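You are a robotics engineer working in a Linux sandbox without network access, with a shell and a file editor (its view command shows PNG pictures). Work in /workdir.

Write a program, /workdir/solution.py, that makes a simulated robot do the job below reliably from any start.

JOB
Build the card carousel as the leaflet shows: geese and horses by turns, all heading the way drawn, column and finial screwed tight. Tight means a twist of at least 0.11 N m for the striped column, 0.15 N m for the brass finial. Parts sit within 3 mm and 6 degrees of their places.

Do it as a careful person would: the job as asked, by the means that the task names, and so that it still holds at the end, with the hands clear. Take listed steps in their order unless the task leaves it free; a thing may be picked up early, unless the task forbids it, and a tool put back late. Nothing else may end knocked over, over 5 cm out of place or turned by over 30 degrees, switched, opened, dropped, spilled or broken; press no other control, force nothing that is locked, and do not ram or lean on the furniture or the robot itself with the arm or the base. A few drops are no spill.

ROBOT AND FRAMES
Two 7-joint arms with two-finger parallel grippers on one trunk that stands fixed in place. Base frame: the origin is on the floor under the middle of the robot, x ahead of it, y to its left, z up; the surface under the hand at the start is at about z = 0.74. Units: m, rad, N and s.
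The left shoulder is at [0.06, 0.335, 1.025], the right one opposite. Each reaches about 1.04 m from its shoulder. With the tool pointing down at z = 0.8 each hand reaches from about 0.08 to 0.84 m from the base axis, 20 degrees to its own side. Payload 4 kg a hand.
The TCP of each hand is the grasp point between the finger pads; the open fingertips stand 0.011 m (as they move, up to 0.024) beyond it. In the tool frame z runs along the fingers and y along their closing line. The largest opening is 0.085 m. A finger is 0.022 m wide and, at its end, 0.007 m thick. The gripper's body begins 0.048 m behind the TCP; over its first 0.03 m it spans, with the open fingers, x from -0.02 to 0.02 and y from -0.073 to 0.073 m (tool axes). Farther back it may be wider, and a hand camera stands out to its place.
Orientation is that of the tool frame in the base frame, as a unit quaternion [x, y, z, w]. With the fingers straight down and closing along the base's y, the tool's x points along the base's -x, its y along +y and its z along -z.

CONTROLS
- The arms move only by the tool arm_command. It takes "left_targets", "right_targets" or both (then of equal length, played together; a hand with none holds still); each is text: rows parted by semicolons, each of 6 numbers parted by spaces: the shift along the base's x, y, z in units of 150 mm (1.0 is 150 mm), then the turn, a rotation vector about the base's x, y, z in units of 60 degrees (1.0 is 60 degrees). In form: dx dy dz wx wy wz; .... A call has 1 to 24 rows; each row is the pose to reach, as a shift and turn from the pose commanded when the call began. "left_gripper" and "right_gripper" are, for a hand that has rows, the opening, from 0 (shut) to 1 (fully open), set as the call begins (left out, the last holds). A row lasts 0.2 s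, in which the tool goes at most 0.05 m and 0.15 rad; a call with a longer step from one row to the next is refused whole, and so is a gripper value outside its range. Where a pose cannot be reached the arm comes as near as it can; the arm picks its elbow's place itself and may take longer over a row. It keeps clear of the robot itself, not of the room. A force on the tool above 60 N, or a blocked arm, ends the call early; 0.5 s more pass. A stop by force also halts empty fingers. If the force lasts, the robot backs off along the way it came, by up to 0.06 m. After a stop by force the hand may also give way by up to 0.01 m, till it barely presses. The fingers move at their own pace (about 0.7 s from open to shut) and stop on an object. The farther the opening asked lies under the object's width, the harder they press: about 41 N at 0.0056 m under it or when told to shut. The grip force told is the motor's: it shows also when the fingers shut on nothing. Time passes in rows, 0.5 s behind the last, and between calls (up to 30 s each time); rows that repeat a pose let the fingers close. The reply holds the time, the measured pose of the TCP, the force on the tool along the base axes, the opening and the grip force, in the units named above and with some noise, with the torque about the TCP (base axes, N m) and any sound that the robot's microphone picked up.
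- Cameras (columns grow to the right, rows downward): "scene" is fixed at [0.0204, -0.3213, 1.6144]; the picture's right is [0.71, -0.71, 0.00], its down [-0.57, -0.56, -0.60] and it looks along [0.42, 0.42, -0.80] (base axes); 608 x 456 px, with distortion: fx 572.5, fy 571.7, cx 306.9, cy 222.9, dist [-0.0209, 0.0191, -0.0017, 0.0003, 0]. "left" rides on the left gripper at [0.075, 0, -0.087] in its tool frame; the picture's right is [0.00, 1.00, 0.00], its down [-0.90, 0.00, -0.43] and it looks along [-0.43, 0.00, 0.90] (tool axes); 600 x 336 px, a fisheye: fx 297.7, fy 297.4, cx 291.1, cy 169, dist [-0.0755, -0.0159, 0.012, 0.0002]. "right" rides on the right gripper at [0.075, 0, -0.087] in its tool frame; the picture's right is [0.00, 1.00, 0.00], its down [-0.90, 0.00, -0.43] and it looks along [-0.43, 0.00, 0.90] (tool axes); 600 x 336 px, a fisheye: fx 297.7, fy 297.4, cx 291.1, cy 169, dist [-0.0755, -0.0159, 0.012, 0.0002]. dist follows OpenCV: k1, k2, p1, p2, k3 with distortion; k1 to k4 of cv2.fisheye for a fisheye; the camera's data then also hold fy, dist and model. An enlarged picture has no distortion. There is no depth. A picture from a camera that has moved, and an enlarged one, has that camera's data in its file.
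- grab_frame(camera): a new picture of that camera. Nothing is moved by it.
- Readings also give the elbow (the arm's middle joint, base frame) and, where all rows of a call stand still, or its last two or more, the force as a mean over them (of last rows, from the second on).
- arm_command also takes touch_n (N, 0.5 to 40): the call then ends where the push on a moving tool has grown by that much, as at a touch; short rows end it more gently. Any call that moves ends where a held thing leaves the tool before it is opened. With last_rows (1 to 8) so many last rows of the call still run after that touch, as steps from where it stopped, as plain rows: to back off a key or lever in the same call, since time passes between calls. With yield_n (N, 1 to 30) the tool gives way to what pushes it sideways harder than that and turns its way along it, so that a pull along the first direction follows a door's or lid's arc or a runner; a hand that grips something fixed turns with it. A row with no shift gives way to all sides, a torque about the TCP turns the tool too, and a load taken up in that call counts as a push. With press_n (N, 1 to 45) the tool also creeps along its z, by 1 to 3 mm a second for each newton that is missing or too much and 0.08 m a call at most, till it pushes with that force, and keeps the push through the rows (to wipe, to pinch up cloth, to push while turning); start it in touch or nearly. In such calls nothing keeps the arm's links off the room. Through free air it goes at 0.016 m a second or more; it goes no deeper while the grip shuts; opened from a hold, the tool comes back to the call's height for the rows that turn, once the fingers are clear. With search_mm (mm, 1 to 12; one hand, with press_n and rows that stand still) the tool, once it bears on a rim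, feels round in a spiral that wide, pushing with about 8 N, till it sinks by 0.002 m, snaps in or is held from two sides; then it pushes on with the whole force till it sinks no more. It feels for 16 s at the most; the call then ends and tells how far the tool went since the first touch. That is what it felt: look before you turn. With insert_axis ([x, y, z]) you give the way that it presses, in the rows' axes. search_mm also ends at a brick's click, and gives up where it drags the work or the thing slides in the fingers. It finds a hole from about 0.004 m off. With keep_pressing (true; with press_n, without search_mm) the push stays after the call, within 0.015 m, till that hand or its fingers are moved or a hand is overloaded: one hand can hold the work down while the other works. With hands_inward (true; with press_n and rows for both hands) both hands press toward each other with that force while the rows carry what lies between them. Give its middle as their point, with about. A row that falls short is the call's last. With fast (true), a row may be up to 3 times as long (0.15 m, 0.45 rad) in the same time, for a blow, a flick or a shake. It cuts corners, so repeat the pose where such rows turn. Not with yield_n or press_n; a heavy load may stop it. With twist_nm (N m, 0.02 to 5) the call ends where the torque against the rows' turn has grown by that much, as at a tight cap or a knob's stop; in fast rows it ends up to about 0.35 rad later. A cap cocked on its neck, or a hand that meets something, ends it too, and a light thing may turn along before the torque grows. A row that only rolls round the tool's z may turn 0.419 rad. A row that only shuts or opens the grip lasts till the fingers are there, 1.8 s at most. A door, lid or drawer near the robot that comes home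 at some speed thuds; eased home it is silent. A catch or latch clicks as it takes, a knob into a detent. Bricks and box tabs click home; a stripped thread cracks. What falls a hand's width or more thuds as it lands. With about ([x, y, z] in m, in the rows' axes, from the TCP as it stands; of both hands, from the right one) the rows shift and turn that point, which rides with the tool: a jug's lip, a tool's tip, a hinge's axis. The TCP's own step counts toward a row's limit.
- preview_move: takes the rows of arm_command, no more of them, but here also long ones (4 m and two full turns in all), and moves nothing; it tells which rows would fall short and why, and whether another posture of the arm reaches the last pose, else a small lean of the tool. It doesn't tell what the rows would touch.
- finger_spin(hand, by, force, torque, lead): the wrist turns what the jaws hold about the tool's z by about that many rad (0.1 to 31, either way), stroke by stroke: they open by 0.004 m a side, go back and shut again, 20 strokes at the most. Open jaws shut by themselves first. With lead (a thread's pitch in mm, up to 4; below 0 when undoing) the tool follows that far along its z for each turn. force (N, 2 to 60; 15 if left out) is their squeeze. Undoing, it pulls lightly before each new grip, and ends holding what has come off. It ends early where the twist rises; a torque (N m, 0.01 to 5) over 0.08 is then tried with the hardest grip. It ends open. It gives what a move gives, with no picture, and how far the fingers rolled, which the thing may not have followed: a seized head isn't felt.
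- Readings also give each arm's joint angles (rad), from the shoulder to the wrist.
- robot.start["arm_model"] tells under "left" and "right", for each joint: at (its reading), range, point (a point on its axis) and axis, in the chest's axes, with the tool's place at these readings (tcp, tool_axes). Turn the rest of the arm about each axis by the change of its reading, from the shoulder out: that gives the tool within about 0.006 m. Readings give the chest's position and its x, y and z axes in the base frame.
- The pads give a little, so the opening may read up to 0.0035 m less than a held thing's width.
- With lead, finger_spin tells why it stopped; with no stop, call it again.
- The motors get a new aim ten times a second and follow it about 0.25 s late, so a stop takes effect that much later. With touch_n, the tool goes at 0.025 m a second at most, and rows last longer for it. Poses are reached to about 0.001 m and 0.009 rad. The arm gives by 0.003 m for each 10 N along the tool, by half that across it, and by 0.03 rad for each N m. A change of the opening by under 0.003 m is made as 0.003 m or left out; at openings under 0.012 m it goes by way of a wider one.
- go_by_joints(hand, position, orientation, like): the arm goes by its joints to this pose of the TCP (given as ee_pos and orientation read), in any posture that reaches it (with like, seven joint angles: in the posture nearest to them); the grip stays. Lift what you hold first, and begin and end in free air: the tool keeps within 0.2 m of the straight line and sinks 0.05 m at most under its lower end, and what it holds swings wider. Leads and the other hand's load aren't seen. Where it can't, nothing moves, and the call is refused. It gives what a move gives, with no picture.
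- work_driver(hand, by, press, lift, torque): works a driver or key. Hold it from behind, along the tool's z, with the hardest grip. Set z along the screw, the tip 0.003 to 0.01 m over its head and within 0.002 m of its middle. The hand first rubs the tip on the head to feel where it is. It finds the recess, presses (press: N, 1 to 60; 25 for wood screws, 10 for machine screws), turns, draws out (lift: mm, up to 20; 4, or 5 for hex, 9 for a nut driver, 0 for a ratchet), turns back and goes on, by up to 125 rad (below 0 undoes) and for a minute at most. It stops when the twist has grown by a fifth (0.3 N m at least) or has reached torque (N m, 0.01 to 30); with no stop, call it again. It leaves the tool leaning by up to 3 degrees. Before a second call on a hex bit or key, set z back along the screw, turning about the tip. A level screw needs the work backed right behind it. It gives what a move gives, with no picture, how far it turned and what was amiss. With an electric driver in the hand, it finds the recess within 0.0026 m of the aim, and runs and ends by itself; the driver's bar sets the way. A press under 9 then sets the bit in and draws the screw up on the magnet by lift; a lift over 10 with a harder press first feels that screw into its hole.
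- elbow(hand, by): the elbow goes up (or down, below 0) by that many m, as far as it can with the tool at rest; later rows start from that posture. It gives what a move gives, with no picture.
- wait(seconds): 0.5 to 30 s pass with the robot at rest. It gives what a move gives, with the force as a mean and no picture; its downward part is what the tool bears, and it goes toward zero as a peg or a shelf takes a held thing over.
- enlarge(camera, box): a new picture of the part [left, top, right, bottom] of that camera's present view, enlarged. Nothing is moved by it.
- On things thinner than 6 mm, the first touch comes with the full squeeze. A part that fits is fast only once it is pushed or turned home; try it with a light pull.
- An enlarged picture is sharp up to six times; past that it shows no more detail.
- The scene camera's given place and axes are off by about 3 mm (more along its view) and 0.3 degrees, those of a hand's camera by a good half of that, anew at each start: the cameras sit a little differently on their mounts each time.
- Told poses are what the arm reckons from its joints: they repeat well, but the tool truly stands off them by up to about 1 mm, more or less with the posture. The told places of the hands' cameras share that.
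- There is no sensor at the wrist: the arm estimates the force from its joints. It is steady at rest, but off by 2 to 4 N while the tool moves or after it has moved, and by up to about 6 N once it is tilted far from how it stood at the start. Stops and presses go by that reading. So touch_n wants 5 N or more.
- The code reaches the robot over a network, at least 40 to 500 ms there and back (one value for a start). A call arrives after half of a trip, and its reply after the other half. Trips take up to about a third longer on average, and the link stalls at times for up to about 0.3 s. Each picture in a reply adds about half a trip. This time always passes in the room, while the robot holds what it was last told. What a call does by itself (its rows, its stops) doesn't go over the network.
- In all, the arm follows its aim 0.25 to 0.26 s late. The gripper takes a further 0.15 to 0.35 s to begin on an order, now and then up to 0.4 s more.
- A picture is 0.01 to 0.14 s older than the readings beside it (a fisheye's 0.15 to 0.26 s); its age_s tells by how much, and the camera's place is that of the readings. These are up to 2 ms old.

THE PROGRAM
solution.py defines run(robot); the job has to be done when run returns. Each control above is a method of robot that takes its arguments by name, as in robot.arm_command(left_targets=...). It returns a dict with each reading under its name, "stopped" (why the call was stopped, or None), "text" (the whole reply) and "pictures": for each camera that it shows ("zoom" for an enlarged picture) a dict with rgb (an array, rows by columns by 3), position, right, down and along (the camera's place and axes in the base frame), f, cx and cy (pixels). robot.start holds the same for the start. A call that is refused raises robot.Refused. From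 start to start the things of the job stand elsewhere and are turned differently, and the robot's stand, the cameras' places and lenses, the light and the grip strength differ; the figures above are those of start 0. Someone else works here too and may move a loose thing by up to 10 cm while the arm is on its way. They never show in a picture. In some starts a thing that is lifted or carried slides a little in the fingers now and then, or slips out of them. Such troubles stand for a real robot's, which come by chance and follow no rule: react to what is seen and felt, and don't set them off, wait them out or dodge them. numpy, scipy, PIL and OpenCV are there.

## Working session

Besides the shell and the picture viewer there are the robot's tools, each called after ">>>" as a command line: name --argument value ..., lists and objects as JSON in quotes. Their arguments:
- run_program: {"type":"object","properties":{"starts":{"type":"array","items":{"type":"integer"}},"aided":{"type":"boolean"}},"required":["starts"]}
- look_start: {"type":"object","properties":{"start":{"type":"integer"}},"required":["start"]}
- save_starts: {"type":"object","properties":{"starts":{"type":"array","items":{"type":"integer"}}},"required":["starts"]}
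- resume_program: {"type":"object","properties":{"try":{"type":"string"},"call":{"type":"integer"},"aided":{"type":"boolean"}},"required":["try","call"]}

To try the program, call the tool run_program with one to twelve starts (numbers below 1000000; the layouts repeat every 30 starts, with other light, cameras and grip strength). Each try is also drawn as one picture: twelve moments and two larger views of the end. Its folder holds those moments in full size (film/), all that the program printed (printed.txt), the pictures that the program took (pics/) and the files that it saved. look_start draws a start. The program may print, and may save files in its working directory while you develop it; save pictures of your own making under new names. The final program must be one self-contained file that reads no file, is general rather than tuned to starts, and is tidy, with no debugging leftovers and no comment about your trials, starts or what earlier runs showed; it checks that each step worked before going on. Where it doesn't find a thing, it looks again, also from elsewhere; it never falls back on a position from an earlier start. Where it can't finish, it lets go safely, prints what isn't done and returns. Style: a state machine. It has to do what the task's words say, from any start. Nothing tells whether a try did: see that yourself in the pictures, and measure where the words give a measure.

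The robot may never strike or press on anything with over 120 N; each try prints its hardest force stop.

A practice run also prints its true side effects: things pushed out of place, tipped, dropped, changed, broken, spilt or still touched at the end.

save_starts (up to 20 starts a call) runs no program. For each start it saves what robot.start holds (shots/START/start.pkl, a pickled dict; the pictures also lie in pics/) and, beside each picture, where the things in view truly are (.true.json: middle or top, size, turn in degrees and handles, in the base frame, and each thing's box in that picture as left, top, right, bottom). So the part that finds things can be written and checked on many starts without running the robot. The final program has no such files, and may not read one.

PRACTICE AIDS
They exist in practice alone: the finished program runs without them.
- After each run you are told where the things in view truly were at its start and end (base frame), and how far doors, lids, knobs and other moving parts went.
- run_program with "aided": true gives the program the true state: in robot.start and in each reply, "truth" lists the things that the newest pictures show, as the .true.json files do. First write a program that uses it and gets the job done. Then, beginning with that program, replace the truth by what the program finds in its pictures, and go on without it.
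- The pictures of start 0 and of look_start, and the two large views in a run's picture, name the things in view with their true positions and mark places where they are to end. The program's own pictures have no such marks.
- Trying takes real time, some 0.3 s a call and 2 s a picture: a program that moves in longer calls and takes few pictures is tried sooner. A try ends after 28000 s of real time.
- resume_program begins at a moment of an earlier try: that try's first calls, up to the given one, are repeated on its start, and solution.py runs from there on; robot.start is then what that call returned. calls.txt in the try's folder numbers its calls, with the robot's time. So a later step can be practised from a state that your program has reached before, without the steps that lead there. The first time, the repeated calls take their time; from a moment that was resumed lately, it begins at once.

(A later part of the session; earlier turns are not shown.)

```bash
cd /workdir && cat tools/xp.py tools/xf.py tools/build.sh tools/tab.py tools/mont.py tools/warp.py; ls runs; cat solution.py
```

```text
# experiment helpers
from lib import *
import lib, pickle
np.set_printoptions(precision=2,suppress=True,linewidth=170)
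N=[0]
def show(v,shape=None,pose=None,name='v'):
    im=v.rgb.clip(0,255).astype(np.uint8)[...,::-1].copy()
    if shape is not None:
        for u in v.project(seen_outline(shape,pose,v)[:,0]): cv2.circle(im,tuple(int(x) for x in np.round(u*8).clip(-1e5,1e5)),8,(255,0,255),-1,cv2.LINE_AA,3)
    N[0]+=1; cv2.imwrite('%s.png'%name,im); pickle.dump(v,open(name+'.pkl','wb'))
def things(r):
    T={}
    for t in r['truth']: T.setdefault(t['name'].split()[-1],[]).append(np.array(t['centre']))
    return {k:v[0] if len(v)==1 else v for k,v in T.items()}
def say(h,t=''):
    r=h.link.readings; extra=[l for l in r['text'].split('\n') if not l.startswith(('t:','left','right','chest'))]
    print(t,h.side,'p',h.pose.p*1000,'F',h.force,'T',h.reading('ft_torque'),'w %.1f'%(h.width*1000),h.reading('grasp_force'),r['stopped'],extra)
def put(h,goal,point=np.zeros(3)):
    h.move(goal); print('  at',(h.pose.point(point)-goal.point(point))*1000)
def calib(h,B,shape,z,rad):
    vs=[];ps=[]; toward=bearing(B.p-SHOULDER[h.side])
    for i,(yaw,tilt,zz) in enumerate([(40,0,.11),(90,25,.11),(140,0,.22),(200,0,.11),(260,25,.11),(310,0,.2)]):
        h.move(Pose(B.p+zz*EZ,tool_axes(toward+h.sense*yaw*DEG,tilt*DEG)))
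        v=h.look(B.p,rad); p,s=slide(v,shape,B,(6*MM,6*MM,3*MM),MM); p,q=fit([v],shape,p,[3*MM,3*MM,3*MM,.3*DEG,.3*DEG,2*DEG])
        vs.append(v); ps.append(p)
    b=h.calibrate(vs,shape,ps,z); print('cal',h.side,b.p*1000,h.mount_error*1000,h.calibration_misfit)
    print(np.array([(fit([v],shape,b,[3*MM,3*MM,3*MM,0,0,0])[0].p-b.p)*1000 for v in vs]).T)
    return b
def find_deck(h,D,r=40):
    v=h.look(D.p,0.07+r*MM)
    D,s=slide(v,deck_shape,D,(r*MM,r*MM,0),2*MM)
    D,s=max((slide(v,deck_shape,D.nudged([0,0,0,0,0,a*DEG]),(2*MM,2*MM,0),MM) for a in range(-30,30,2)),key=lambda r:r[1])
    D,q=fit([v],deck_shape,D,[2*MM]*3+[.3*DEG,.3*DEG,2*DEG]); print('deck',D.p*1000,D.yaw/DEG,s,q); return D,v
def resume(robot):
    out=pickle.load(open('/workdir/out/cal.pkl','rb'))
    if 'pictures' not in robot.start or 'left' not in robot.start['pictures']:
        pass
    link=Link(robot); lens=pickle.load(open('/workdir/shots/0/start.pkl','rb'))['pictures']
    keep=dict(robot.start.get('pictures',{})); robot.start['pictures']=lens
    if 't' not in robot.start: link.call('wait',seconds=0.5)
    L=Hand(link,'left'); R=Hand(link,'right')
    L.mount_error=out['left'][1]; R.mount_error=out['right'][1]
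    return link,L,R,out
from xp import *
def tab_shape(eye):
    s=np.sign(eye[0]); o=[]
    for y in (-1,1):
        o.append(line((s*7*MM,y*1.5*MM,-7*MM),(s*7*MM,y*1.5*MM,-5*MM),3))
        o.append(line((s*7*MM,y*1.5*MM,-7.1*MM),(s*5.5*MM,y*.6*MM,-9.6*MM),3))
        o.append(line((s*11*MM,y*1.7*MM,0),(s*11*MM,y*1.7*MM,5*MM),5))
        o.append(line((s*11*MM,y*1.7*MM,5*MM),(s*4*MM,y*1.7*MM,5*MM),5))
    o.append(line((s*5.5*MM,-.5*MM,-9.6*MM),(s*5.5*MM,.5*MM,-9.6*MM),3))
    o.append(line((s*11*MM,-1.2*MM,5*MM),(s*11*MM,1.2*MM,5*MM),4))
    return np.concatenate(o)
def mounted_deck(eye):
    return np.concatenate([arc((0,0,0),DECK_RADIUS,60),DECK_SLOTS])
def slot(D,a): return D@Pose(SLOT_CIRCLE*heading(a),turn((a+90*DEG)*EZ))
def tool_of(v): return v.told@Pose(CAMERA_IN_TOOL,CAMERA_AXES).inverse()
def slot_shape(eye): return placed(slot_outline(-90*DEG),Pose([0,SLOT_CIRCLE,0]))
#!/bin/bash
# build.sh -> lib.py (all of src/)
cd /workdir; cat src/*.py > tools/lib.py; python3 -c "import sys; sys.path.insert(0,'tools'); import lib"
import json,pickle,glob,numpy as np,cv2
def truth(s):
    T={}
    L=[]
    for c in ['scene','left','right']:
        for t in json.load(open(f'shots/{s}/pics/000_{c}.true.json'))['things']:
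            k=(t['name'],tuple(t['centre']))
            if k not in T: T[k]=t; L.append(t)
    return L
if __name__=='__main__':
  for s in range(30):
    d=pickle.load(open(f'shots/{s}/start.pkl','rb'))
    print('==',s,d['pictures']['scene']['position'],d['left_ee_pos'],d['right_ee_pos'],d['chest position'])
    L=truth(s)
    print('  '+'; '.join(f"{t['name'].replace('carousel ','')[:12]} {t['centre'][0]:.3f},{t['centre'][1]:.3f},{t['centre'][2]:.3f} y{t['yaw']:.0f}" for t in sorted(L,key=lambda t:t['name']) if any(w in t['name'] for w in ['carousel','striped','finial','washer','pennant'])))
import sys,cv2,numpy as np
# mont.py out cols size [flip] files...
out,cols,size=sys.argv[1],int(sys.argv[2]),int(sys.argv[3]); fs=sys.argv[4:]
flip=fs[0]=='flip'
if flip: fs=fs[1:]
ims=[]
for f in fs:
    im=cv2.imread(f)
    if flip: im=im[::-1,::-1].copy()
    h,w=im.shape[:2]; s=size/w
    im=cv2.resize(im,(size,int(round(h*s))),interpolation=cv2.INTER_AREA if s<1 else cv2.INTER_CUBIC)
    cv2.putText(im,f.split('/')[-1][:-4],(3,12),0,0.45,(0,255,255),1)
    ims.append(im)
H=max(i.shape[0] for i in ims)
ims=[np.pad(i,((0,H-i.shape[0]),(0,0),(0,0))) for i in ims]
while len(ims)%cols: ims.append(ims[0]*0)
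cv2.imwrite(out,np.vstack([np.hstack(ims[i:i+cols]) for i in range(0,len(ims),cols)]))
import sys; sys.path.insert(0,'/workdir/tools')
from xp import *
def warp(v,origin,ux,uy,xr,yr,k=8,grid=5):
    xs=np.arange(xr[0],xr[1],1/k); ys=np.arange(yr[1],yr[0],-1/k)
    P=origin+xs[None,:,None]*MM*ux+ys[:,None,None]*MM*uy
    im=np.nan_to_num(v.colours(P)); im=(255*(im/255)**0.7).clip(0,255).astype(np.uint8)[...,::-1].copy()
    for x in range(int(np.ceil(xr[0]/grid))*grid,xr[1],grid):
        u=int((x-xr[0])*k); im[::4,u]=(255,255,0) if x%(2*grid)==0 else (120,120,0)
        if x%(2*grid)==0: cv2.putText(im,str(x),(u,12),0,.4,(0,0,255),1)
    for y in range(int(np.ceil(yr[0]/grid))*grid+grid,yr[1],grid):
        w=int((yr[1]-y)*k); im[w,::4]=(255,255,0) if y%(2*grid)==0 else (120,120,0)
        if y%(2*grid)==0: cv2.putText(im,str(y),(0,w),0,.4,(0,0,255),1)
    return im
002_start1
004_start0
005_start0
006_start10
007_start10
008_start13
009_start13
010_start13
011_start13
012_start13
013_start13
014_start13
015_start30
015_start31
016_start32
016_start33
016_start34
016_start35
016_start36
016_start37
016_start38
016_start39
016_start40
016_start41
016_start42
016_start43
017_start0
018_start7
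import sys; sys.path.insert(0,'/workdir/tools')
from xf import *
def run(robot):
    link=Link(robot); L=Hand(link,'left'); R=Hand(link,'right')
    L.move(Pose([0.35,0.42,1.05],tool_axes(120*DEG)))
    B=calib(R,Pose([0.555,-0.13,BASE_TOP]),base_shape,BASE_TOP,0.085)
    R.move(Pose(R.pose.p*[1,1,0]+1.0*EZ,R.pose.R))
    for n,G in dict(goose=[0.53,-0.285,0.801],horse=[0.53,-0.435,0.801]).items():
        G=np.array(G); R.move(Pose(G+[-0.07,0,0.2],tool_axes(-15*DEG,25*DEG))); R.move(Pose(G+[-0.06,0,0.09],tool_axes(-15*DEG,25*DEG)))
        show(R.look(G,0.06),None,None,n)
    G=np.array([0.42,-0.383,0.777]); R.move(Pose(G+[0.0,0.0,0.2],tool_axes(-180*DEG,10*DEG))); R.move(Pose(G+[0.0,0.0,0.08],tool_axes(-180*DEG,10*DEG))); show(R.look(G,0.04),None,None,'flag')
    R.move(Pose(G+[0.0,0.0,0.08],tool_axes(-90*DEG,20*DEG))); show(R.look(G,0.04),None,None,'flag2')
    R.move(Pose(G+[0.0,0.0,0.2],tool_axes(-90*DEG,20*DEG)))
    for k,y in enumerate((0.1,-0.1)):
        R.move(Pose([0.60,-0.16+y,1.05],tool_axes(-5*DEG,10*DEG))); show(R.look(np.array([0.78,-0.16+y,0.8]),0.3),None,None,'leaf%d'%k)
```

View /workdir/start0/pics/000_scene.png

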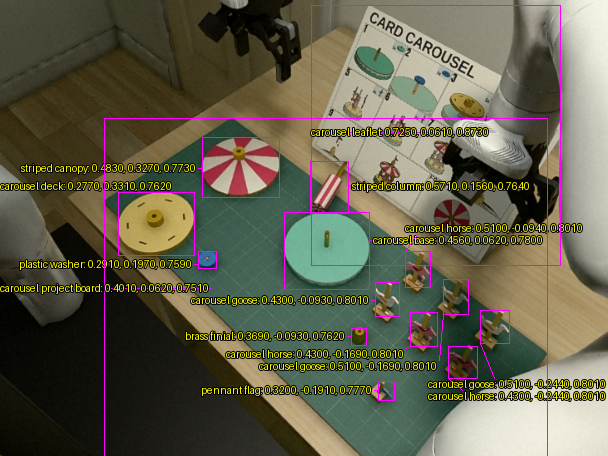

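```bash
cd /workdir && ls runs/011_start13 runs/012_start13 runs/014_start13 runs/009_start13 runs/010_start13 | head -100; ls out; cat runs/014_start13/printed.txt | head -60; cat shots/0/pics/000_scene.true.json | head -c 3000
```

```text
runs/009_start13:
calls.txt
cleft0.pkl
cleft0.png
cleft1.pkl
cleft1.png
cleft2.pkl
cleft2.png
cleft3.pkl
cleft3.png
cleft4.pkl
cleft4.png
cleft5.pkl
cleft5.png
col.pkl
col.png
col_held.pkl
col_held.png
col_on.pkl
col_on.png
cright0.pkl
cright0.png
cright1.pkl
cright1.png
cright2.pkl
cright2.png
cright3.pkl
cright3.png
cright4.pkl
cright4.png
cright5.pkl
cright5.png
deck_held.pkl
deck_held.png
deck_on.pkl
deck_on.png
film
film.png
pics
printed.txt
solution.py
spin0.pkl
spin0.png
spin1.pkl
spin1.png
washer_held.pkl
washer_held.png
washer_on.pkl
washer_on.png

runs/010_start13:
calls.txt
film
film.png
pics
printed.txt
solution.py
washer_held.pkl
washer_held.png
washer_on.pkl
washer_on.png

runs/011_start13:
calls.txt
end.pkl
end.png
film
film.png
pics
printed.txt
solution.py

runs/012_start13:
a.pkl
a.png
b.pkl
b.png
c.pkl
c.png
calls.txt
d.pkl
d.png
e.pkl
e.png
f.pkl
f.png
film
film.png
g.pkl
g.png
pics
printed.txt
solution.py

runs/014_start13:
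a.pkl
a.png
b.pkl
b.png
c.pkl
cal.pkl
lf.png
m.png
m2.png
sheet0.png
sheet1.png
sheet2.png
deck [ 465.97 -119.85  782.36] 29.37155785598797 0.6955230224829477 0.84251968503937
tool [ 0.73 -0.43  0.  ] [-0.07 -0.05 -0.1 ]
tab [ 0.82 -0.2  -0.  ] 0.8668228339075779 1.0
slot [-0.12 -0.05  0.  ] 1.0
  at [ 1.11 -0.88  0.35]
cam [ 1.55  0.82 12.59]
[ 1.02  1.02 11.75]  right p [ 421.6 -145.7  879. ] F [1.4 2.  1.9] T [-0.16  0.24 -0.18] w 2.9 15.2 None []
[ 0.98  1.05 10.35]  right p [ 421.7 -145.9  877.6] F [1.6 1.6 1. ] T [-0.16  0.26 -0.2 ] w 2.9 15.1 None []
[0.79 0.92 9.35]  right p [ 421.5 -145.8  876.6] F [2.5 0.8 1.7] T [-0.05  0.42 -0.22] w 2.9 15.1 None []
[0.99 0.79 8.45]  right p [ 421.5 -146.   875.7] F [1.6 1.8 1.4] T [-0.22  0.31 -0.15] w 2.9 15.1 None []
[0.89 1.1  7.35]  right p [ 421.7 -145.8  874.6] F [3.1 0.7 2.9] T [ 0.02  0.55 -0.16] w 2.9 15.4 None []
[0.67 1.11 6.35]  right p [ 421.6 -145.6  873.6] F [2.1 1.  0.9] T [-0.11  0.31 -0.1 ] w 2.9 15.2 None []
[0.93 0.96 5.05]  right p [ 421.6 -145.9  872.3] F [0.9 0.9 2.5] T [ 0.    0.23 -0.04] w 2.9 14.8 None []
[0.87 0.65 4.15]  right p [ 421.3 -146.   871.4] F [0.7 1.5 2. ] T [-0.12  0.22 -0.07] w 2.9 15.3 None []
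[1.07 1.   3.15]  right p [ 421.7 -146.   870.4] F [3.1 0.3 1.2] T [-0.05  0.46 -0.17] w 2.9 14.7 None []
[0.74 0.84 1.85]  right p [ 421.4 -145.8  869.1] F [2.4 1.2 0.6] T [-0.2   0.35 -0.17] w 2.9 15.0 None []
[0.74 0.84 0.95]  right p [ 421.4 -145.8  868.2] F [ 3.2  1.6 -0.3] T [-0.29  0.42 -0.22] w 2.9 15.1 None []
[0.62 1.02 0.15]  right p [ 421.5 -145.6  867.4] F [2.5 1.5 1.6] T [-0.18  0.43 -0.16] w 2.9 14.8 None []
[ 0.73  0.93 -0.75]  right p [ 421.5 -145.7  866.5] F [3.6 0.7 2. ] T [-0.07  0.58 -0.18] w 2.9 15.1 None []
[ 0.59  0.9  -1.15]  right p [ 421.4 -145.6  866.1] F [3.6 0.6 3. ] T [-0.06  0.57 -0.18] w 2.9 15.4 None []
[ 0.17  1.04 -1.45]  right p [ 421.3 -145.2  865.8] F [3.8 0.5 4. ] T [-0.06  0.56 -0.18] w 2.9 14.6 None []
[ 0.26  1.11 -1.65]  right p [ 421.3 -145.   865.6] F [4.1 0.5 5.8] T [-0.11  0.65 -0.22] w 2.9 15.5 None []
[ 0.13  1.09 -1.85]  right p [ 421.1 -145.2  865.4] F [3.8 1.  7. ] T [-0.06  0.46 -0.14] w 2.9 15.0 None []
[ 0.28  1.42 -2.05]  right p [ 421.5 -145.   865.2] F [1.9 0.7 8.8] T [-0.15  0.38 -0.12] w 2.9 14.9 None []
[ 0.24  1.31 -2.35]  right p [ 421.2 -145.1  864.9] F [ 0.9  1.3 11.2] T [-0.08  0.2  -0.04] w 2.9 15.5 None []
[ 0.59  1.31 -2.85]  right p [ 421.5 -145.1  864.4] F [ 0.5 -0.3 12.6] T [-0.02  0.2  -0.03] w 2.9 15.7 None []
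[ 0.62  1.05 -3.05]  right p [ 421.2 -145.4  864.2] F [ 0.7  0.  11. ] T [0.1  0.1  0.02] w 2.9 14.9 None []
[ 0.48  1.09 -2.95]  right p [ 421.4 -145.2  864.3] F [ 0.5 -0.5  9.2] T [0.06 0.13 0.01] w 2.9 15.1 None []
[ 0.67  1.07 -2.75]  right p [ 421.2 -145.6  864.5] F [0.9 1.4 7. ] T [0.   0.02 0.  ] w 2.9 15.1 None []
[ 0.66  1.   -2.65]  right p [ 421.4 -145.4  864.6] F [0.8 1.  5. ] T [-0.04  0.04  0.  ] w 2.9 15.1 None []
[ 0.61  0.91 -1.75]  right p [ 421.3 -145.4  865.5] F [0.8 0.8 2.9] T [-0.04  0.04 -0.01] w 2.9 15.3 None []
[ 0.61  0.91 -1.65]  right p [ 421.3 -145.4  865.6] F [0.8 0.8 2.4] T [-0.04  0.05 -0.02] w 2.9 14.7 None []
[ 0.29  0.77 -0.95]  right p [ 421.2 -145.3  866.3] F [1.3 1.5 1. ] T [-0.22  0.11 -0.11] w 2.9 14.6 None []
[0.29 0.77 0.05]  right p [ 421.2 -145.3  867.3] F [ 1.5  2.  -0.3] T [-0.33  0.06 -0.1 ] w 2.9 15.2 None []
[0.35 1.08 1.25]  right p [ 421.5 -145.2  868.5] F [1.2 1.7 0.2] T [-0.27  0.07 -0.08] w 2.9 15.6 None []
{"time_s": 0.0, "things": [{"name": "carousel base", "centre": [0.456, 0.062, 0.78], "size": [0.152, 0.152, 0.063], "yaw": -90.0, "tilt": 0, "foot_top_z": [0.749, 0.812], "box": [284, 212, 369, 289]}, {"name": "plastic washer", "centre": [0.291, 0.197, 0.759], "size": [0.032, 0.032, 0.004], "yaw": -90.0, "tilt": 0, "foot_top_z": [0.757, 0.761], "box": [198, 251, 216, 268]}, {"name": "carousel deck", "centre": [0.277, 0.331, 0.762], "size": [0.14, 0.14, 0.026], "yaw": 176.0, "tilt": 0, "foot_top_z": [0.749, 0.775], "box": [118, 192, 194, 255]}, {"name": "carousel goose", "centre": [0.43, -0.093, 0.801], "size": [0.046, 0.003, 0.102], "yaw": -90.0, "tilt": 0, "foot_top_z": [0.75, 0.852], "box": [375, 282, 399, 316]}, {"name": "carousel horse", "centre": [0.43, -0.169, 0.801], "size": [0.046, 0.003, 0.102], "yaw": -90.0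, "tilt": 0, "foot_top_z": [0.75, 0.852], "box": [410, 312, 437, 346]}, {"name": "carousel goose", "centre": [0.51, -0.244, 0.801], "size": [0.046, 0.003, 0.102], "yaw": -90.0, "tilt": 0, "foot_top_z": [0.75, 0.852], "box": [480, 310, 509, 343]}, {"name": "carousel horse", "centre": [0.51, -0.094, 0.801], "size": [0.046, 0.003, 0.102], "yaw": -90.0, "tilt": 0, "foot_top_z": [0.75, 0.852], "box": [405, 251, 430, 287]}, {"name": "carousel goose", "centre": [0.51, -0.169, 0.801], "size": [0.046, 0.003, 0.102], "yaw": -90.0, "tilt": 0, "foot_top_z": [0.75, 0.852], "box": [443, 279, 468, 314]}, {"name": "carousel horse", "centre": [0.43, -0.244, 0.801], "size": [0.046, 0.003, 0.102], "yaw": -90.0, "tilt": 0, "foot_top_z": [0.75, 0.852], "box": [448, 346, 477, 378]}, {"name": "striped canopy", "centre": [0.483, 0.327, 0.773], "size": [0.156, 0.156, 0.048], "yaw": -90.0, "tilt": 0, "foot_top_z": [0.749, 0.797], "box": [202, 137, 279, 197]}, {"name": "pennant flag", "centre": [0.32, -0.191, 0.777], "size": [0.028, 0.005, 0.057], "yaw": -90.0, "tilt": 2, "foot_top_z": [0.748, 0.806], "box": [378, 381, 394, 400]}, {"name": "striped column", "centre": [0.571, 0.156, 0.764], "size": [0.03, 0.03, 0.131], "yaw": 20.0, "tilt": 90, "foot_top_z": [0.749, 0.779], "box": [310, 161, 348, 213]}, {"name": "brass finial", "centre": [0.369, -0.093, 0.762], "size": [0.024, 0.024, 0.027], "yaw": 41.0, "tilt": 0, "foot_top_z": [0.749, 0.776], "box": [351, 328, 366, 345]}, {"name": "carousel leaflet", "centre": [0.725, 0.061, 0.873], "size": [0.42, 0.193, 0.265], "yaw": -90.0, "tilt": 0, "foot_top_z": [0.74, 1.005], "box": [311, 5, 560, 265]}, {"name": "carousel project board", "centre": [0.401, 0.062, 0.751], "size": [0.78, 0.33, 0.023], "yaw": -90.0, "tilt": 0, "foot_top_z": [0.74, 0.763], "box":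 [104, 118, 547, 458]}, {"name": "scalloped mount", "centre": [0.574, -0.515, 0.799], "size": [0.14, 0.002, 0.1], "yaw": -90.0, "tilt": 2, "foot_top_z": [0.749, 0.849]}]}
```

```bash
cd /workdir && python3 tools/tab.py | cut -c1-420 | head -70; nproc; free -g
```

```text
== 0 [ 0.0204 -0.3213  1.6144] [0.4883, 0.2383, 1.0564] [0.5198, -0.1595, 1.027] [-0.0, 0.0, 1.0247]
  brass finial 0.369,-0.093,0.762 y41; base 0.456,0.062,0.780 y-90; deck 0.277,0.331,0.762 y176; goose 0.430,-0.093,0.801 y-90; goose 0.510,-0.244,0.801 y-90; goose 0.510,-0.169,0.801 y-90; horse 0.430,-0.169,0.801 y-90; horse 0.510,-0.094,0.801 y-90; horse 0.430,-0.244,0.801 y-90; leaflet 0.725,0.061,0.873 y-90; project boar 0.401,0.062,0.751 y-90; pennant flag 0.320,-0.191,0.777 y-90; plastic wash 0.291,0.197,0.759
== 1 [0.0462 0.6225 1.4107] [0.4197, 0.1878, 1.0779] [0.5008, -0.2121, 1.0328] [0.0001, 0.0001, 1.0249]
  brass finial 0.386,-0.120,0.762 y-114; base 0.547,0.034,0.780 y-92; deck 0.394,0.302,0.762 y109; goose 0.517,-0.120,0.801 y-92; goose 0.592,-0.273,0.801 y-92; goose 0.595,-0.198,0.801 y-92; horse 0.515,-0.196,0.801 y-92; horse 0.597,-0.123,0.801 y-92; horse 0.512,-0.271,0.801 y-92; project boar 0.492,0.035,0.751 y-92; pennant flag 0.404,-0.215,0.777 y-92; plastic wash 0.386,0.174,0.759 y-92; striped cano 0.582,0.29
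== 2 [-0.2349 -0.8692  1.6078] [0.4543, 0.0649, 1.0706] [0.502, -0.3764, 1.019] [-0.0, -0.0, 1.0248]
  brass finial 0.305,-0.300,0.762 y-158; base 0.473,-0.122,0.780 y-91; deck 0.337,0.166,0.762 y-180; goose 0.445,-0.276,0.801 y-91; goose 0.522,-0.428,0.801 y-91; goose 0.524,-0.353,0.801 y-91; horse 0.444,-0.351,0.801 y-91; horse 0.525,-0.278,0.801 y-91; horse 0.442,-0.426,0.801 y-91; leaflet 0.725,-0.130,0.873 y-90; project boar 0.418,-0.120,0.751 y-91; pennant flag 0.333,-0.372,0.777 y-91; plastic wash 0.311,0.017
== 3 [0.093  0.0735 1.7665] [0.5065, 0.1971, 1.0259] [0.4142, -0.2, 1.0922] [0.0001, -0.0001, 1.0249]
  brass finial 0.264,-0.110,0.762 y-123; base 0.461,0.021,0.780 y-91; deck 0.297,0.313,0.762 y-25; goose 0.433,-0.133,0.801 y-91; goose 0.510,-0.285,0.801 y-91; goose 0.512,-0.210,0.801 y-91; horse 0.432,-0.209,0.801 y-91; horse 0.513,-0.135,0.801 y-91; horse 0.430,-0.284,0.801 y-91; leaflet 0.743,0.096,0.873 y-88; project boar 0.406,0.022,0.751 y-91; pennant flag 0.321,-0.229,0.777 y-91; plastic wash 0.298,0.159,0.7
== 4 [0.1878 0.5788 1.3592] [0.4527, 0.0819, 1.0725] [0.467, -0.4442, 1.0723] [0.0001, 0.0001, 1.025]
  brass finial 0.388,-0.226,0.762 y82; base 0.461,-0.117,0.780 y-89; deck 0.322,0.136,0.762 y-89; goose 0.439,-0.272,0.801 y-89; goose 0.522,-0.421,0.801 y-89; goose 0.521,-0.346,0.801 y-89; horse 0.441,-0.347,0.801 y-89; horse 0.519,-0.271,0.801 y-89; horse 0.442,-0.422,0.801 y-89; pennant flag 0.331,-0.372,0.777 y-89; plastic wash 0.294,0.015,0.759 y-89; striped cano 0.483,0.149,0.773 y-89; striped colu 0.602,0.048
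== 5 [0.3388 0.7444 1.3698] [0.5283, 0.1275, 1.0124] [0.5368, -0.3244, 1.003] [0.0001, -0.0, 1.0248]
  brass finial 0.410,-0.226,0.762 y-170; base 0.499,-0.036,0.780 y-92; deck 0.332,0.234,0.762 y-161; goose 0.469,-0.190,0.801 y-92; goose 0.545,-0.342,0.801 y-92; goose 0.547,-0.267,0.801 y-92; horse 0.467,-0.265,0.801 y-92; horse 0.549,-0.193,0.801 y-92; horse 0.465,-0.340,0.801 y-92; leaflet 0.803,-0.020,0.873 y-95; project boar 0.444,-0.034,0.751 y-92; pennant flag 0.356,-0.284,0.777 y-92; plastic wash 0.338,0.104
== 6 [ 0.1075 -0.1658  1.7597] [0.518, 0.1635, 1.0019] [0.4648, -0.2823, 1.0513] [-0.0001, -0.0001, 1.0247]
  brass finial 0.396,-0.218,0.762 y142; base 0.466,-0.059,0.780 y-91; deck 0.310,0.235,0.762 y-55; goose 0.438,-0.214,0.801 y-91; goose 0.515,-0.365,0.801 y-91; goose 0.516,-0.290,0.801 y-91; horse 0.436,-0.289,0.801 y-91; horse 0.518,-0.215,0.801 y-91; horse 0.435,-0.364,0.801 y-91; leaflet 0.730,-0.030,0.873 y-86; project boar 0.411,-0.058,0.751 y-91; pennant flag 0.326,-0.309,0.777 y-91; plastic wash 0.303,0.079,0
== 7 [ 0.0252 -0.6327  1.3875] [0.3757, 0.0251, 1.0368] [0.4882, -0.3931, 1.0498] [0.0, 0.0001, 1.0247]
  brass finial 0.423,-0.329,0.762 y105; base 0.555,-0.130,0.780 y-90; deck 0.420,0.125,0.762 y-90; goose 0.530,-0.285,0.801 y-90; goose 0.610,-0.435,0.801 y-90; goose 0.610,-0.360,0.801 y-90; horse 0.530,-0.360,0.801 y-90; horse 0.610,-0.285,0.801 y-90; horse 0.530,-0.435,0.801 y-90; project boar 0.500,-0.130,0.751 y-90; pennant flag 0.420,-0.383,0.777 y-90; plastic wash 0.390,0.005,0.759 y-90; striped cano 0.582,0.1
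== 8 [ 0.2809 -0.7418  1.3625] [0.5331, 0.1053, 0.9954] [0.4856, -0.2439, 1.0714] [0.0001, -0.0, 1.0248]
  brass finial 0.326,-0.120,0.762 y-165; base 0.523,-0.057,0.780 y-89; deck 0.384,0.196,0.762 y-89; goose 0.500,-0.212,0.801 y-89; goose 0.582,-0.361,0.801 y-89; goose 0.581,-0.286,0.801 y-89; horse 0.501,-0.287,0.801 y-89; horse 0.580,-0.211,0.801 y-89; horse 0.502,-0.362,0.801 y-89; leaflet 0.792,-0.053,0.873 y-89; project boar 0.468,-0.058,0.751 y-89; pennant flag 0.392,-0.311,0.777 y-89; plastic wash 0.356,0.076,
== 9 [ 0.2727 -0.6347  1.4242] [0.5231, 0.1465, 1.0076] [0.4155, -0.1965, 1.0933] [-0.0001, 0.0, 1.025]
  brass finial 0.280,-0.157,0.762 y-167; base 0.469,0.021,0.780 y-88; deck 0.325,0.271,0.762 y-88; goose 0.450,-0.135,0.801 y-88; goose 0.535,-0.282,0.801 y-88; goose 0.533,-0.207,0.801 y-88; horse 0.453,-0.210,0.801 y-88; horse 0.530,-0.133,0.801 y-88; horse 0.455,-0.285,0.801 y-88; leaflet 0.739,0.030,0.873 y-88; project boar 0.414,0.019,0.751 y-88; pennant flag 0.344,-0.237,0.777 y-88; plastic wash 0.300,0.150,0.7
== 10 [ 0.1334 -0.8125  1.063 ] [0.4572, 0.0471, 0.9913] [0.4707, -0.273, 1.0592] [0.0001, 0.0001, 1.0248]
  brass finial 0.407,-0.255,0.762 y-73; base 0.563,-0.078,0.780 y-94; deck 0.444,0.185,0.762 y-94; goose 0.528,-0.231,0.801 y-94; goose 0.599,-0.386,0.801 y-94; goose 0.604,-0.311,0.801 y-94; horse 0.524,-0.306,0.801 y-94; horse 0.608,-0.236,0.801 y-94; horse 0.519,-0.381,0.801 y-94; leaflet 0.832,-0.095,0.873 y-94; project boar 0.508,-0.075,0.751 y-94; pennant flag 0.413,-0.322,0.777 y-94; plastic wash 0.407,0.067,0
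== 11 [0.1523 0.6034 1.4614] [0.4517, 0.0861, 1.0751] [0.5211, -0.3493, 0.9953] [-0.0001, -0.0, 1.0246]
  brass finial 0.326,-0.181,0.762 y40; base 0.498,-0.065,0.780 y-92; deck 0.337,0.212,0.762 y113; goose 0.468,-0.219,0.801 y-92; goose 0.544,-0.371,0.801 y-92; goose 0.546,-0.296,0.801 y-92; horse 0.466,-0.294,0.801 y-92; horse 0.548,-0.221,0.801 y-92; horse 0.464,-0.369,0.801 y-92; pennant flag 0.356,-0.313,0.777 y-92; plastic wash 0.336,0.075,0.759 y-92; striped cano 0.563,0.209,0.773 y-176; striped colu 0.701,0.05
== 12 [ 0.487  -0.7288  1.418 ] [0.5108, 0.1859, 0.9912] [0.4979, -0.2181, 1.0631] [0.0001, 0.0, 1.0247]
  brass finial 0.355,-0.060,0.762 y179; base 0.542,0.017,0.780 y-90; deck 0.356,0.289,0.762 y-73; goose 0.517,-0.138,0.801 y-90; goose 0.597,-0.289,0.801 y-90; goose 0.597,-0.214,0.801 y-90; horse 0.517,-0.214,0.801 y-90; horse 0.597,-0.139,0.801 y-90; horse 0.517,-0.289,0.801 y-90; leaflet 0.862,-0.009,0.873 y-82; project boar 0.487,0.017,0.751 y-90; pennant flag 0.407,-0.236,0.777 y-90; plastic wash 0.378,0.152,0.7
== 13 [-0.0111 -0.943   1.7379] [0.455, 0.066, 1.0962] [0.5182, -0.3536, 1.0301] [0.0002, 0.0001, 1.0248]
  brass finial 0.325,-0.162,0.762 y128; base 0.467,-0.120,0.780 y-90; deck 0.289,0.139,0.762 y-161; goose 0.441,-0.275,0.801 y-90; goose 0.521,-0.425,0.801 y-90; goose 0.521,-0.350,0.801 y-90; horse 0.441,-0.350,0.801 y-90; horse 0.521,-0.275,0.801 y-90; horse 0.441,-0.425,0.801 y-90; leaflet 0.757,-0.120,0.873 y-88; project boar 0.412,-0.120,0.751 y-90; pennant flag 0.331,-0.372,0.777 y-90; plastic wash 0.302,0.016,
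== 14 [0.0563 0.6522 1.3905] [0.4177, 0.1934, 1.0994] [0.4724, -0.2683, 1.0851] [0.0, 0.0001, 1.0247]
  brass finial 0.503,-0.155,0.762 y25; base 0.592,0.019,0.780 y-90; deck 0.416,0.303,0.762 y-47; goose 0.568,-0.136,0.801 y-90; goose 0.649,-0.285,0.801 y-90; goose 0.649,-0.210,0.801 y-90; horse 0.569,-0.211,0.801 y-90; horse 0.648,-0.135,0.801 y-90; horse 0.569,-0.286,0.801 y-90; project boar 0.537,0.019,0.751 y-90; pennant flag 0.459,-0.234,0.777 y-90; plastic wash 0.426,0.153,0.759 y-90; striped cano 0.642,0.300,
== 15 [0.3993 0.665  1.4424] [0.527, 0.1307, 1.0305] [0.4693, -0.2734, 1.0939] [0.0001, -0.0001, 1.0246]
  brass finial 0.443,-0.224,0.762 y-179; base 0.504,-0.024,0.780 y-88; deck 0.361,0.227,0.762 y-88; goose 0.484,-0.180,0.801 y-88; goose 0.569,-0.327,0.801 y-88; goose 0.566,-0.252,0.801 y-88; horse 0.486,-0.255,0.801 y-88; horse 0.564,-0.177,0.801 y-88; horse 0.489,-0.330,0.801 y-88; leaflet 0.819,-0.063,0.873 y-99; project boar 0.449,-0.026,0.751 y-88; pennant flag 0.377,-0.281,0.777 y-88; plastic wash 0.335,0.106,
== 16 [-0.2281  0.625   2.2834] [0.4317, 0.1576, 1.0665] [0.485, -0.2466, 1.0388] [0.0, 0.0001, 1.0248]
  brass finial 0.306,-0.124,0.762 y55; base 0.503,-0.030,0.780 y-89; deck 0.325,0.237,0.762 y-153; goose 0.480,-0.186,0.801 y-89; goose 0.562,-0.334,0.801 y-89; goose 0.561,-0.259,0.801 y-89; horse 0.481,-0.261,0.801 y-89; horse 0.560,-0.185,0.801 y-89; horse 0.482,-0.336,0.801 y-89; leaflet 0.823,-0.040,0.873 y-84; project boar 0.448,-0.031,0.751 y-89; pennant flag 0.372,-0.285,0.777 y-89; plastic wash 0.336,0.102,0
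== 17 [ 0.1081 -0.6895  1.4746] [0.5262, 0.1355, 1.0133] [0.5156, -0.3561, 1.0266] [-0.0, -0.0002, 1.0246]
  brass finial 0.290,-0.174,0.762 y77; base 0.453,-0.088,0.780 y-88; deck 0.260,0.177,0.762 y-142; goose 0.433,-0.243,0.801 y-88; goose 0.518,-0.390,0.801 y-88; goose 0.516,-0.316,0.801 y-88; horse 0.436,-0.319,0.801 y-88; horse 0.513,-0.241,0.801 y-88; horse 0.438,-0.393,0.801 y-88; leaflet 0.766,-0.073,0.873 y-96; project boar 0.398,-0.089,0.751 y-88; pennant flag 0.327,-0.345,0.777 y-88; plastic wash 0.283,0.042,0
== 18 [ 0.0055 -0.3756  1.5528] [0.5305, 0.227, 1.0104] [0.4291, -0.1646, 1.0786] [0.0001, -0.0, 1.0249]
  brass finial 0.361,-0.041,0.762 y-140; base 0.431,0.073,0.780 y-90; deck 0.304,0.356,0.762 y-7; goose 0.406,-0.082,0.801 y-90; goose 0.486,-0.233,0.801 y-90; goose 0.486,-0.158,0.801 y-90; horse 0.406,-0.158,0.801 y-90; horse 0.486,-0.083,0.801 y-90; horse 0.406,-0.233,0.801 y-90; leaflet 0.701,0.072,0.873 y-90; project boar 0.376,0.073,0.751 y-90; pennant flag 0.296,-0.180,0.777 y-90; plastic wash 0.267,0.208,0.75
== 19 [ 0.5015 -1.0471  1.7375] [0.4529, 0.0785, 1.0651] [0.4666, -0.2789, 1.0484] [0.0001, -0.0001, 1.0247]
  brass finial 0.492,-0.219,0.762 y-76; base 0.603,-0.098,0.780 y-89; deck 0.407,0.179,0.762 y137; goose 0.582,-0.253,0.801 y-89; goose 0.666,-0.401,0.801 y-89; goose 0.664,-0.326,0.801 y-89; horse 0.584,-0.329,0.801 y-89; horse 0.662,-0.252,0.801 y-89; horse 0.586,-0.404,0.801 y-89; project boar 0.548,-0.099,0.751 y-89; pennant flag 0.475,-0.354,0.777 y-89; plastic wash 0.435,0.033,0.759 y-89; striped cano 0.660,0.1
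== 20 [-0.3077 -1.123   1.6972] [0.5105, 0.1862, 1.0086] [0.4155, -0.1976, 1.0997] [-0.0002, -0.0001, 1.0249]
  brass finial 0.314,-0.033,0.762 y90; base 0.498,0.025,0.780 y-90; deck 0.363,0.281,0.762 y-90; goose 0.473,-0.130,0.801 y-90; goose 0.553,-0.280,0.801 y-90; goose 0.553,-0.205,0.801 y-90; horse 0.473,-0.205,0.801 y-90; horse 0.553,-0.130,0.801 y-90; horse 0.473,-0.280,0.801 y-90; leaflet 0.785,0.147,0.873 y-87; project boar 0.443,0.025,0.751 y-90; pennant flag 0.363,-0.227,0.777 y-90; plastic wash 0.333,0.161,0.759
== 21 [0.2345 0.5664 1.5328] [0.4543, 0.071, 1.0627] [0.4552, -0.297, 1.0636] [0.0001, -0.0, 1.0247]
  brass finial 0.399,-0.223,0.762 y135; base 0.505,-0.041,0.780 y-92; deck 0.337,0.220,0.762 y16; goose 0.474,-0.195,0.801 y-92; goose 0.548,-0.348,0.801 y-92; goose 0.551,-0.273,0.801 y-92; horse 0.471,-0.270,0.801 y-92; horse 0.554,-0.198,0.801 y-92; horse 0.468,-0.345,0.801 y-92; leaflet 0.776,-0.045,0.873 y-94; project boar 0.450,-0.039,0.751 y-92; pennant flag 0.361,-0.288,0.777 y-92; plastic wash 0.346,0.100,0.
== 22 [0.0772 0.712  1.3838] [0.4844, 0.2456, 1.0368] [0.4954, -0.2225, 1.0448] [-0.0002, -0.0001, 1.0248]
  brass finial 0.430,-0.122,0.762 y-170; base 0.503,0.054,0.780 y-91; deck 0.322,0.315,0.762 y9; goose 0.476,-0.101,0.801 y-91; goose 0.554,-0.252,0.801 y-91; goose 0.555,-0.177,0.801 y-91; horse 0.475,-0.176,0.801 y-91; horse 0.556,-0.103,0.801 y-91; horse 0.474,-0.251,0.801 y-91; project boar 0.448,0.054,0.751 y-91; pennant flag 0.365,-0.197,0.777 y-91; plastic wash 0.341,0.191,0.759 y-91; striped cano 0.535,0.318,
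== 23 [-0.0027 -0.4429  1.5158] [0.5151, 0.1743, 1.0212] [0.4593, -0.2902, 1.0437] [-0.0002, 0.0001, 1.0248]
  brass finial 0.394,-0.155,0.762 y-177; base 0.499,-0.030,0.780 y-89; deck 0.313,0.210,0.762 y88; goose 0.478,-0.185,0.801 y-89; goose 0.562,-0.333,0.801 y-89; goose 0.560,-0.258,0.801 y-89; horse 0.480,-0.261,0.801 y-89; horse 0.558,-0.184,0.801 y-89; horse 0.482,-0.336,0.801 y-89; leaflet 0.797,0.010,0.873 y-95; project boar 0.444,-0.031,0.751 y-89; pennant flag 0.371,-0.286,0.777 y-89; plastic wash 0.331,0.101,0.
== 24 [-0.0498  0.9674  1.305 ] [0.5178, 0.1649, 1.0409] [0.47, -0.2731, 1.0589] [-0.0, 0.0, 1.0249]
  brass finial 0.376,-0.144,0.762 y-113; base 0.514,-0.046,0.780 y-92; deck 0.386,0.213,0.762 y-92; goose 0.484,-0.200,0.801 y-92; goose 0.560,-0.352,0.801 y-92; goose 0.562,-0.277,0.801 y-92; horse 0.482,-0.275,0.801 y-92; horse 0.564,-0.203,0.801 y-92; horse 0.480,-0.350,0.801 y-92; leaflet 0.785,-0.039,0.873 y-93; project boar 0.459,-0.044,0.751 y-92; pennant flag 0.372,-0.295,0.777 y-92; plastic wash 0.352,0.094,
== 25 [0.1667 0.8232 1.609 ] [0.457, 0.051, 1.0107] [0.4463, -0.3095, 1.037] [0.0, 0.0, 1.0248]
  brass finial 0.429,-0.260,0.762 y-122; base 0.578,-0.094,0.780 y-89; deck 0.438,0.158,0.762 y-89; goose 0.556,-0.250,0.801 y-89; goose 0.639,-0.398,0.801 y-89; goose 0.637,-0.323,0.801 y-89; horse 0.557,-0.325,0.801 y-89; horse 0.636,-0.248,0.801 y-89; horse 0.559,-0.400,0.801 y-89; project boar 0.523,-0.095,0.751 y-89; pennant flag 0.448,-0.350,0.777 y-89; plastic wash 0.411,0.038,0.759 y-89; striped cano 0.600,0.
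== 26 [ 0.3356 -0.1299  1.7368] [0.4473, 0.1053, 1.048] [0.4807, -0.364, 1.0325] [-0.0002, 0.0, 1.0248]
  brass finial 0.445,-0.215,0.762 y32; base 0.624,-0.079,0.780 y-91; deck 0.492,0.177,0.762 y-91; goose 0.597,-0.234,0.801 y-91; goose 0.675,-0.385,0.801 y-91; goose 0.676,-0.310,0.801 y-91; horse 0.596,-0.309,0.801 y-91; horse 0.677,-0.235,0.801 y-91; horse 0.595,-0.384,0.801 y-91; project boar 0.569,-0.079,0.751 y-91; pennant flag 0.486,-0.331,0.777 y-91; plastic wash 0.460,0.057,0.759 y-91; striped cano 0.654,0.18
== 27 [ 0.1184 -0.0227  1.7574] [0.4969, 0.2199, 0.9949] [0.4889, -0.2372, 1.0434] [0.0001, -0.0001, 1.0248]
  brass finial 0.399,-0.115,0.762 y125; base 0.507,0.015,0.780 y-89; deck 0.318,0.284,0.762 y19; goose 0.483,-0.140,0.801 y-89; goose 0.565,-0.289,0.801 y-89; goose 0.564,-0.214,0.801 y-89; horse 0.484,-0.215,0.801 y-89; horse 0.563,-0.140,0.801 y-89; horse 0.485,-0.290,0.801 y-89; leaflet 0.808,0.031,0.873 y-92; project boar 0.452,0.015,0.751 y-89; pennant flag 0.374,-0.239,0.777 y-89; plastic wash 0.341,0.149,0.759
== 28 [ 0.231  -0.583   1.5179] [0.4178, 0.1925, 1.0904] [0.4375, -0.1416, 1.0465] [-0.0001, 0.0, 1.0249]
  brass finial 0.404,-0.027,0.762 y147; base 0.545,0.009,0.780 y-90; deck 0.373,0.300,0.762 y-10; goose 0.520,-0.146,0.801 y-90; goose 0.600,-0.296,0.801 y-90; goose 0.600,-0.221,0.801 y-90; horse 0.520,-0.221,0.801 y-90; horse 0.600,-0.146,0.801 y-90; horse 0.520,-0.296,0.801 y-90; project boar 0.490,0.009,0.751 y-90; pennant flag 0.410,-0.244,0.777 y-90; plastic wash 0.380,0.144,0.759 y-90; striped cano 0.572,0.274
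== 29 [0.0488 0.3842 1.5658] [0.4442, 0.1166, 1.0468] [0.5579, -0.4609, 0.9982] [0.0001, 0.0001, 1.0248]
  brass finial 0.365,-0.230,0.762 y119; base 0.447,-0.073,0.780 y-88; deck 0.303,0.177,0.762 y-88; goose 0.427,-0.229,0.801 y-88; goose 0.512,-0.376,0.801 y-88; goose 0.509,-0.301,0.801 y-88; horse 0.429,-0.304,0.801 y-88; horse 0.507,-0.226,0.801 y-88; horse 0.432,-0.379,0.801 y-88; pennant flag 0.320,-0.330,0.777 y-88; plastic wash 0.277,0.056,0.759 y-88; striped cano 0.477,0.182,0.773 y91; striped colu 0.482,0.063
2
               total        used        free      shared  buff/cache   available
Mem:               3           0           3           0           0           3
Swap:              0           0           0
```

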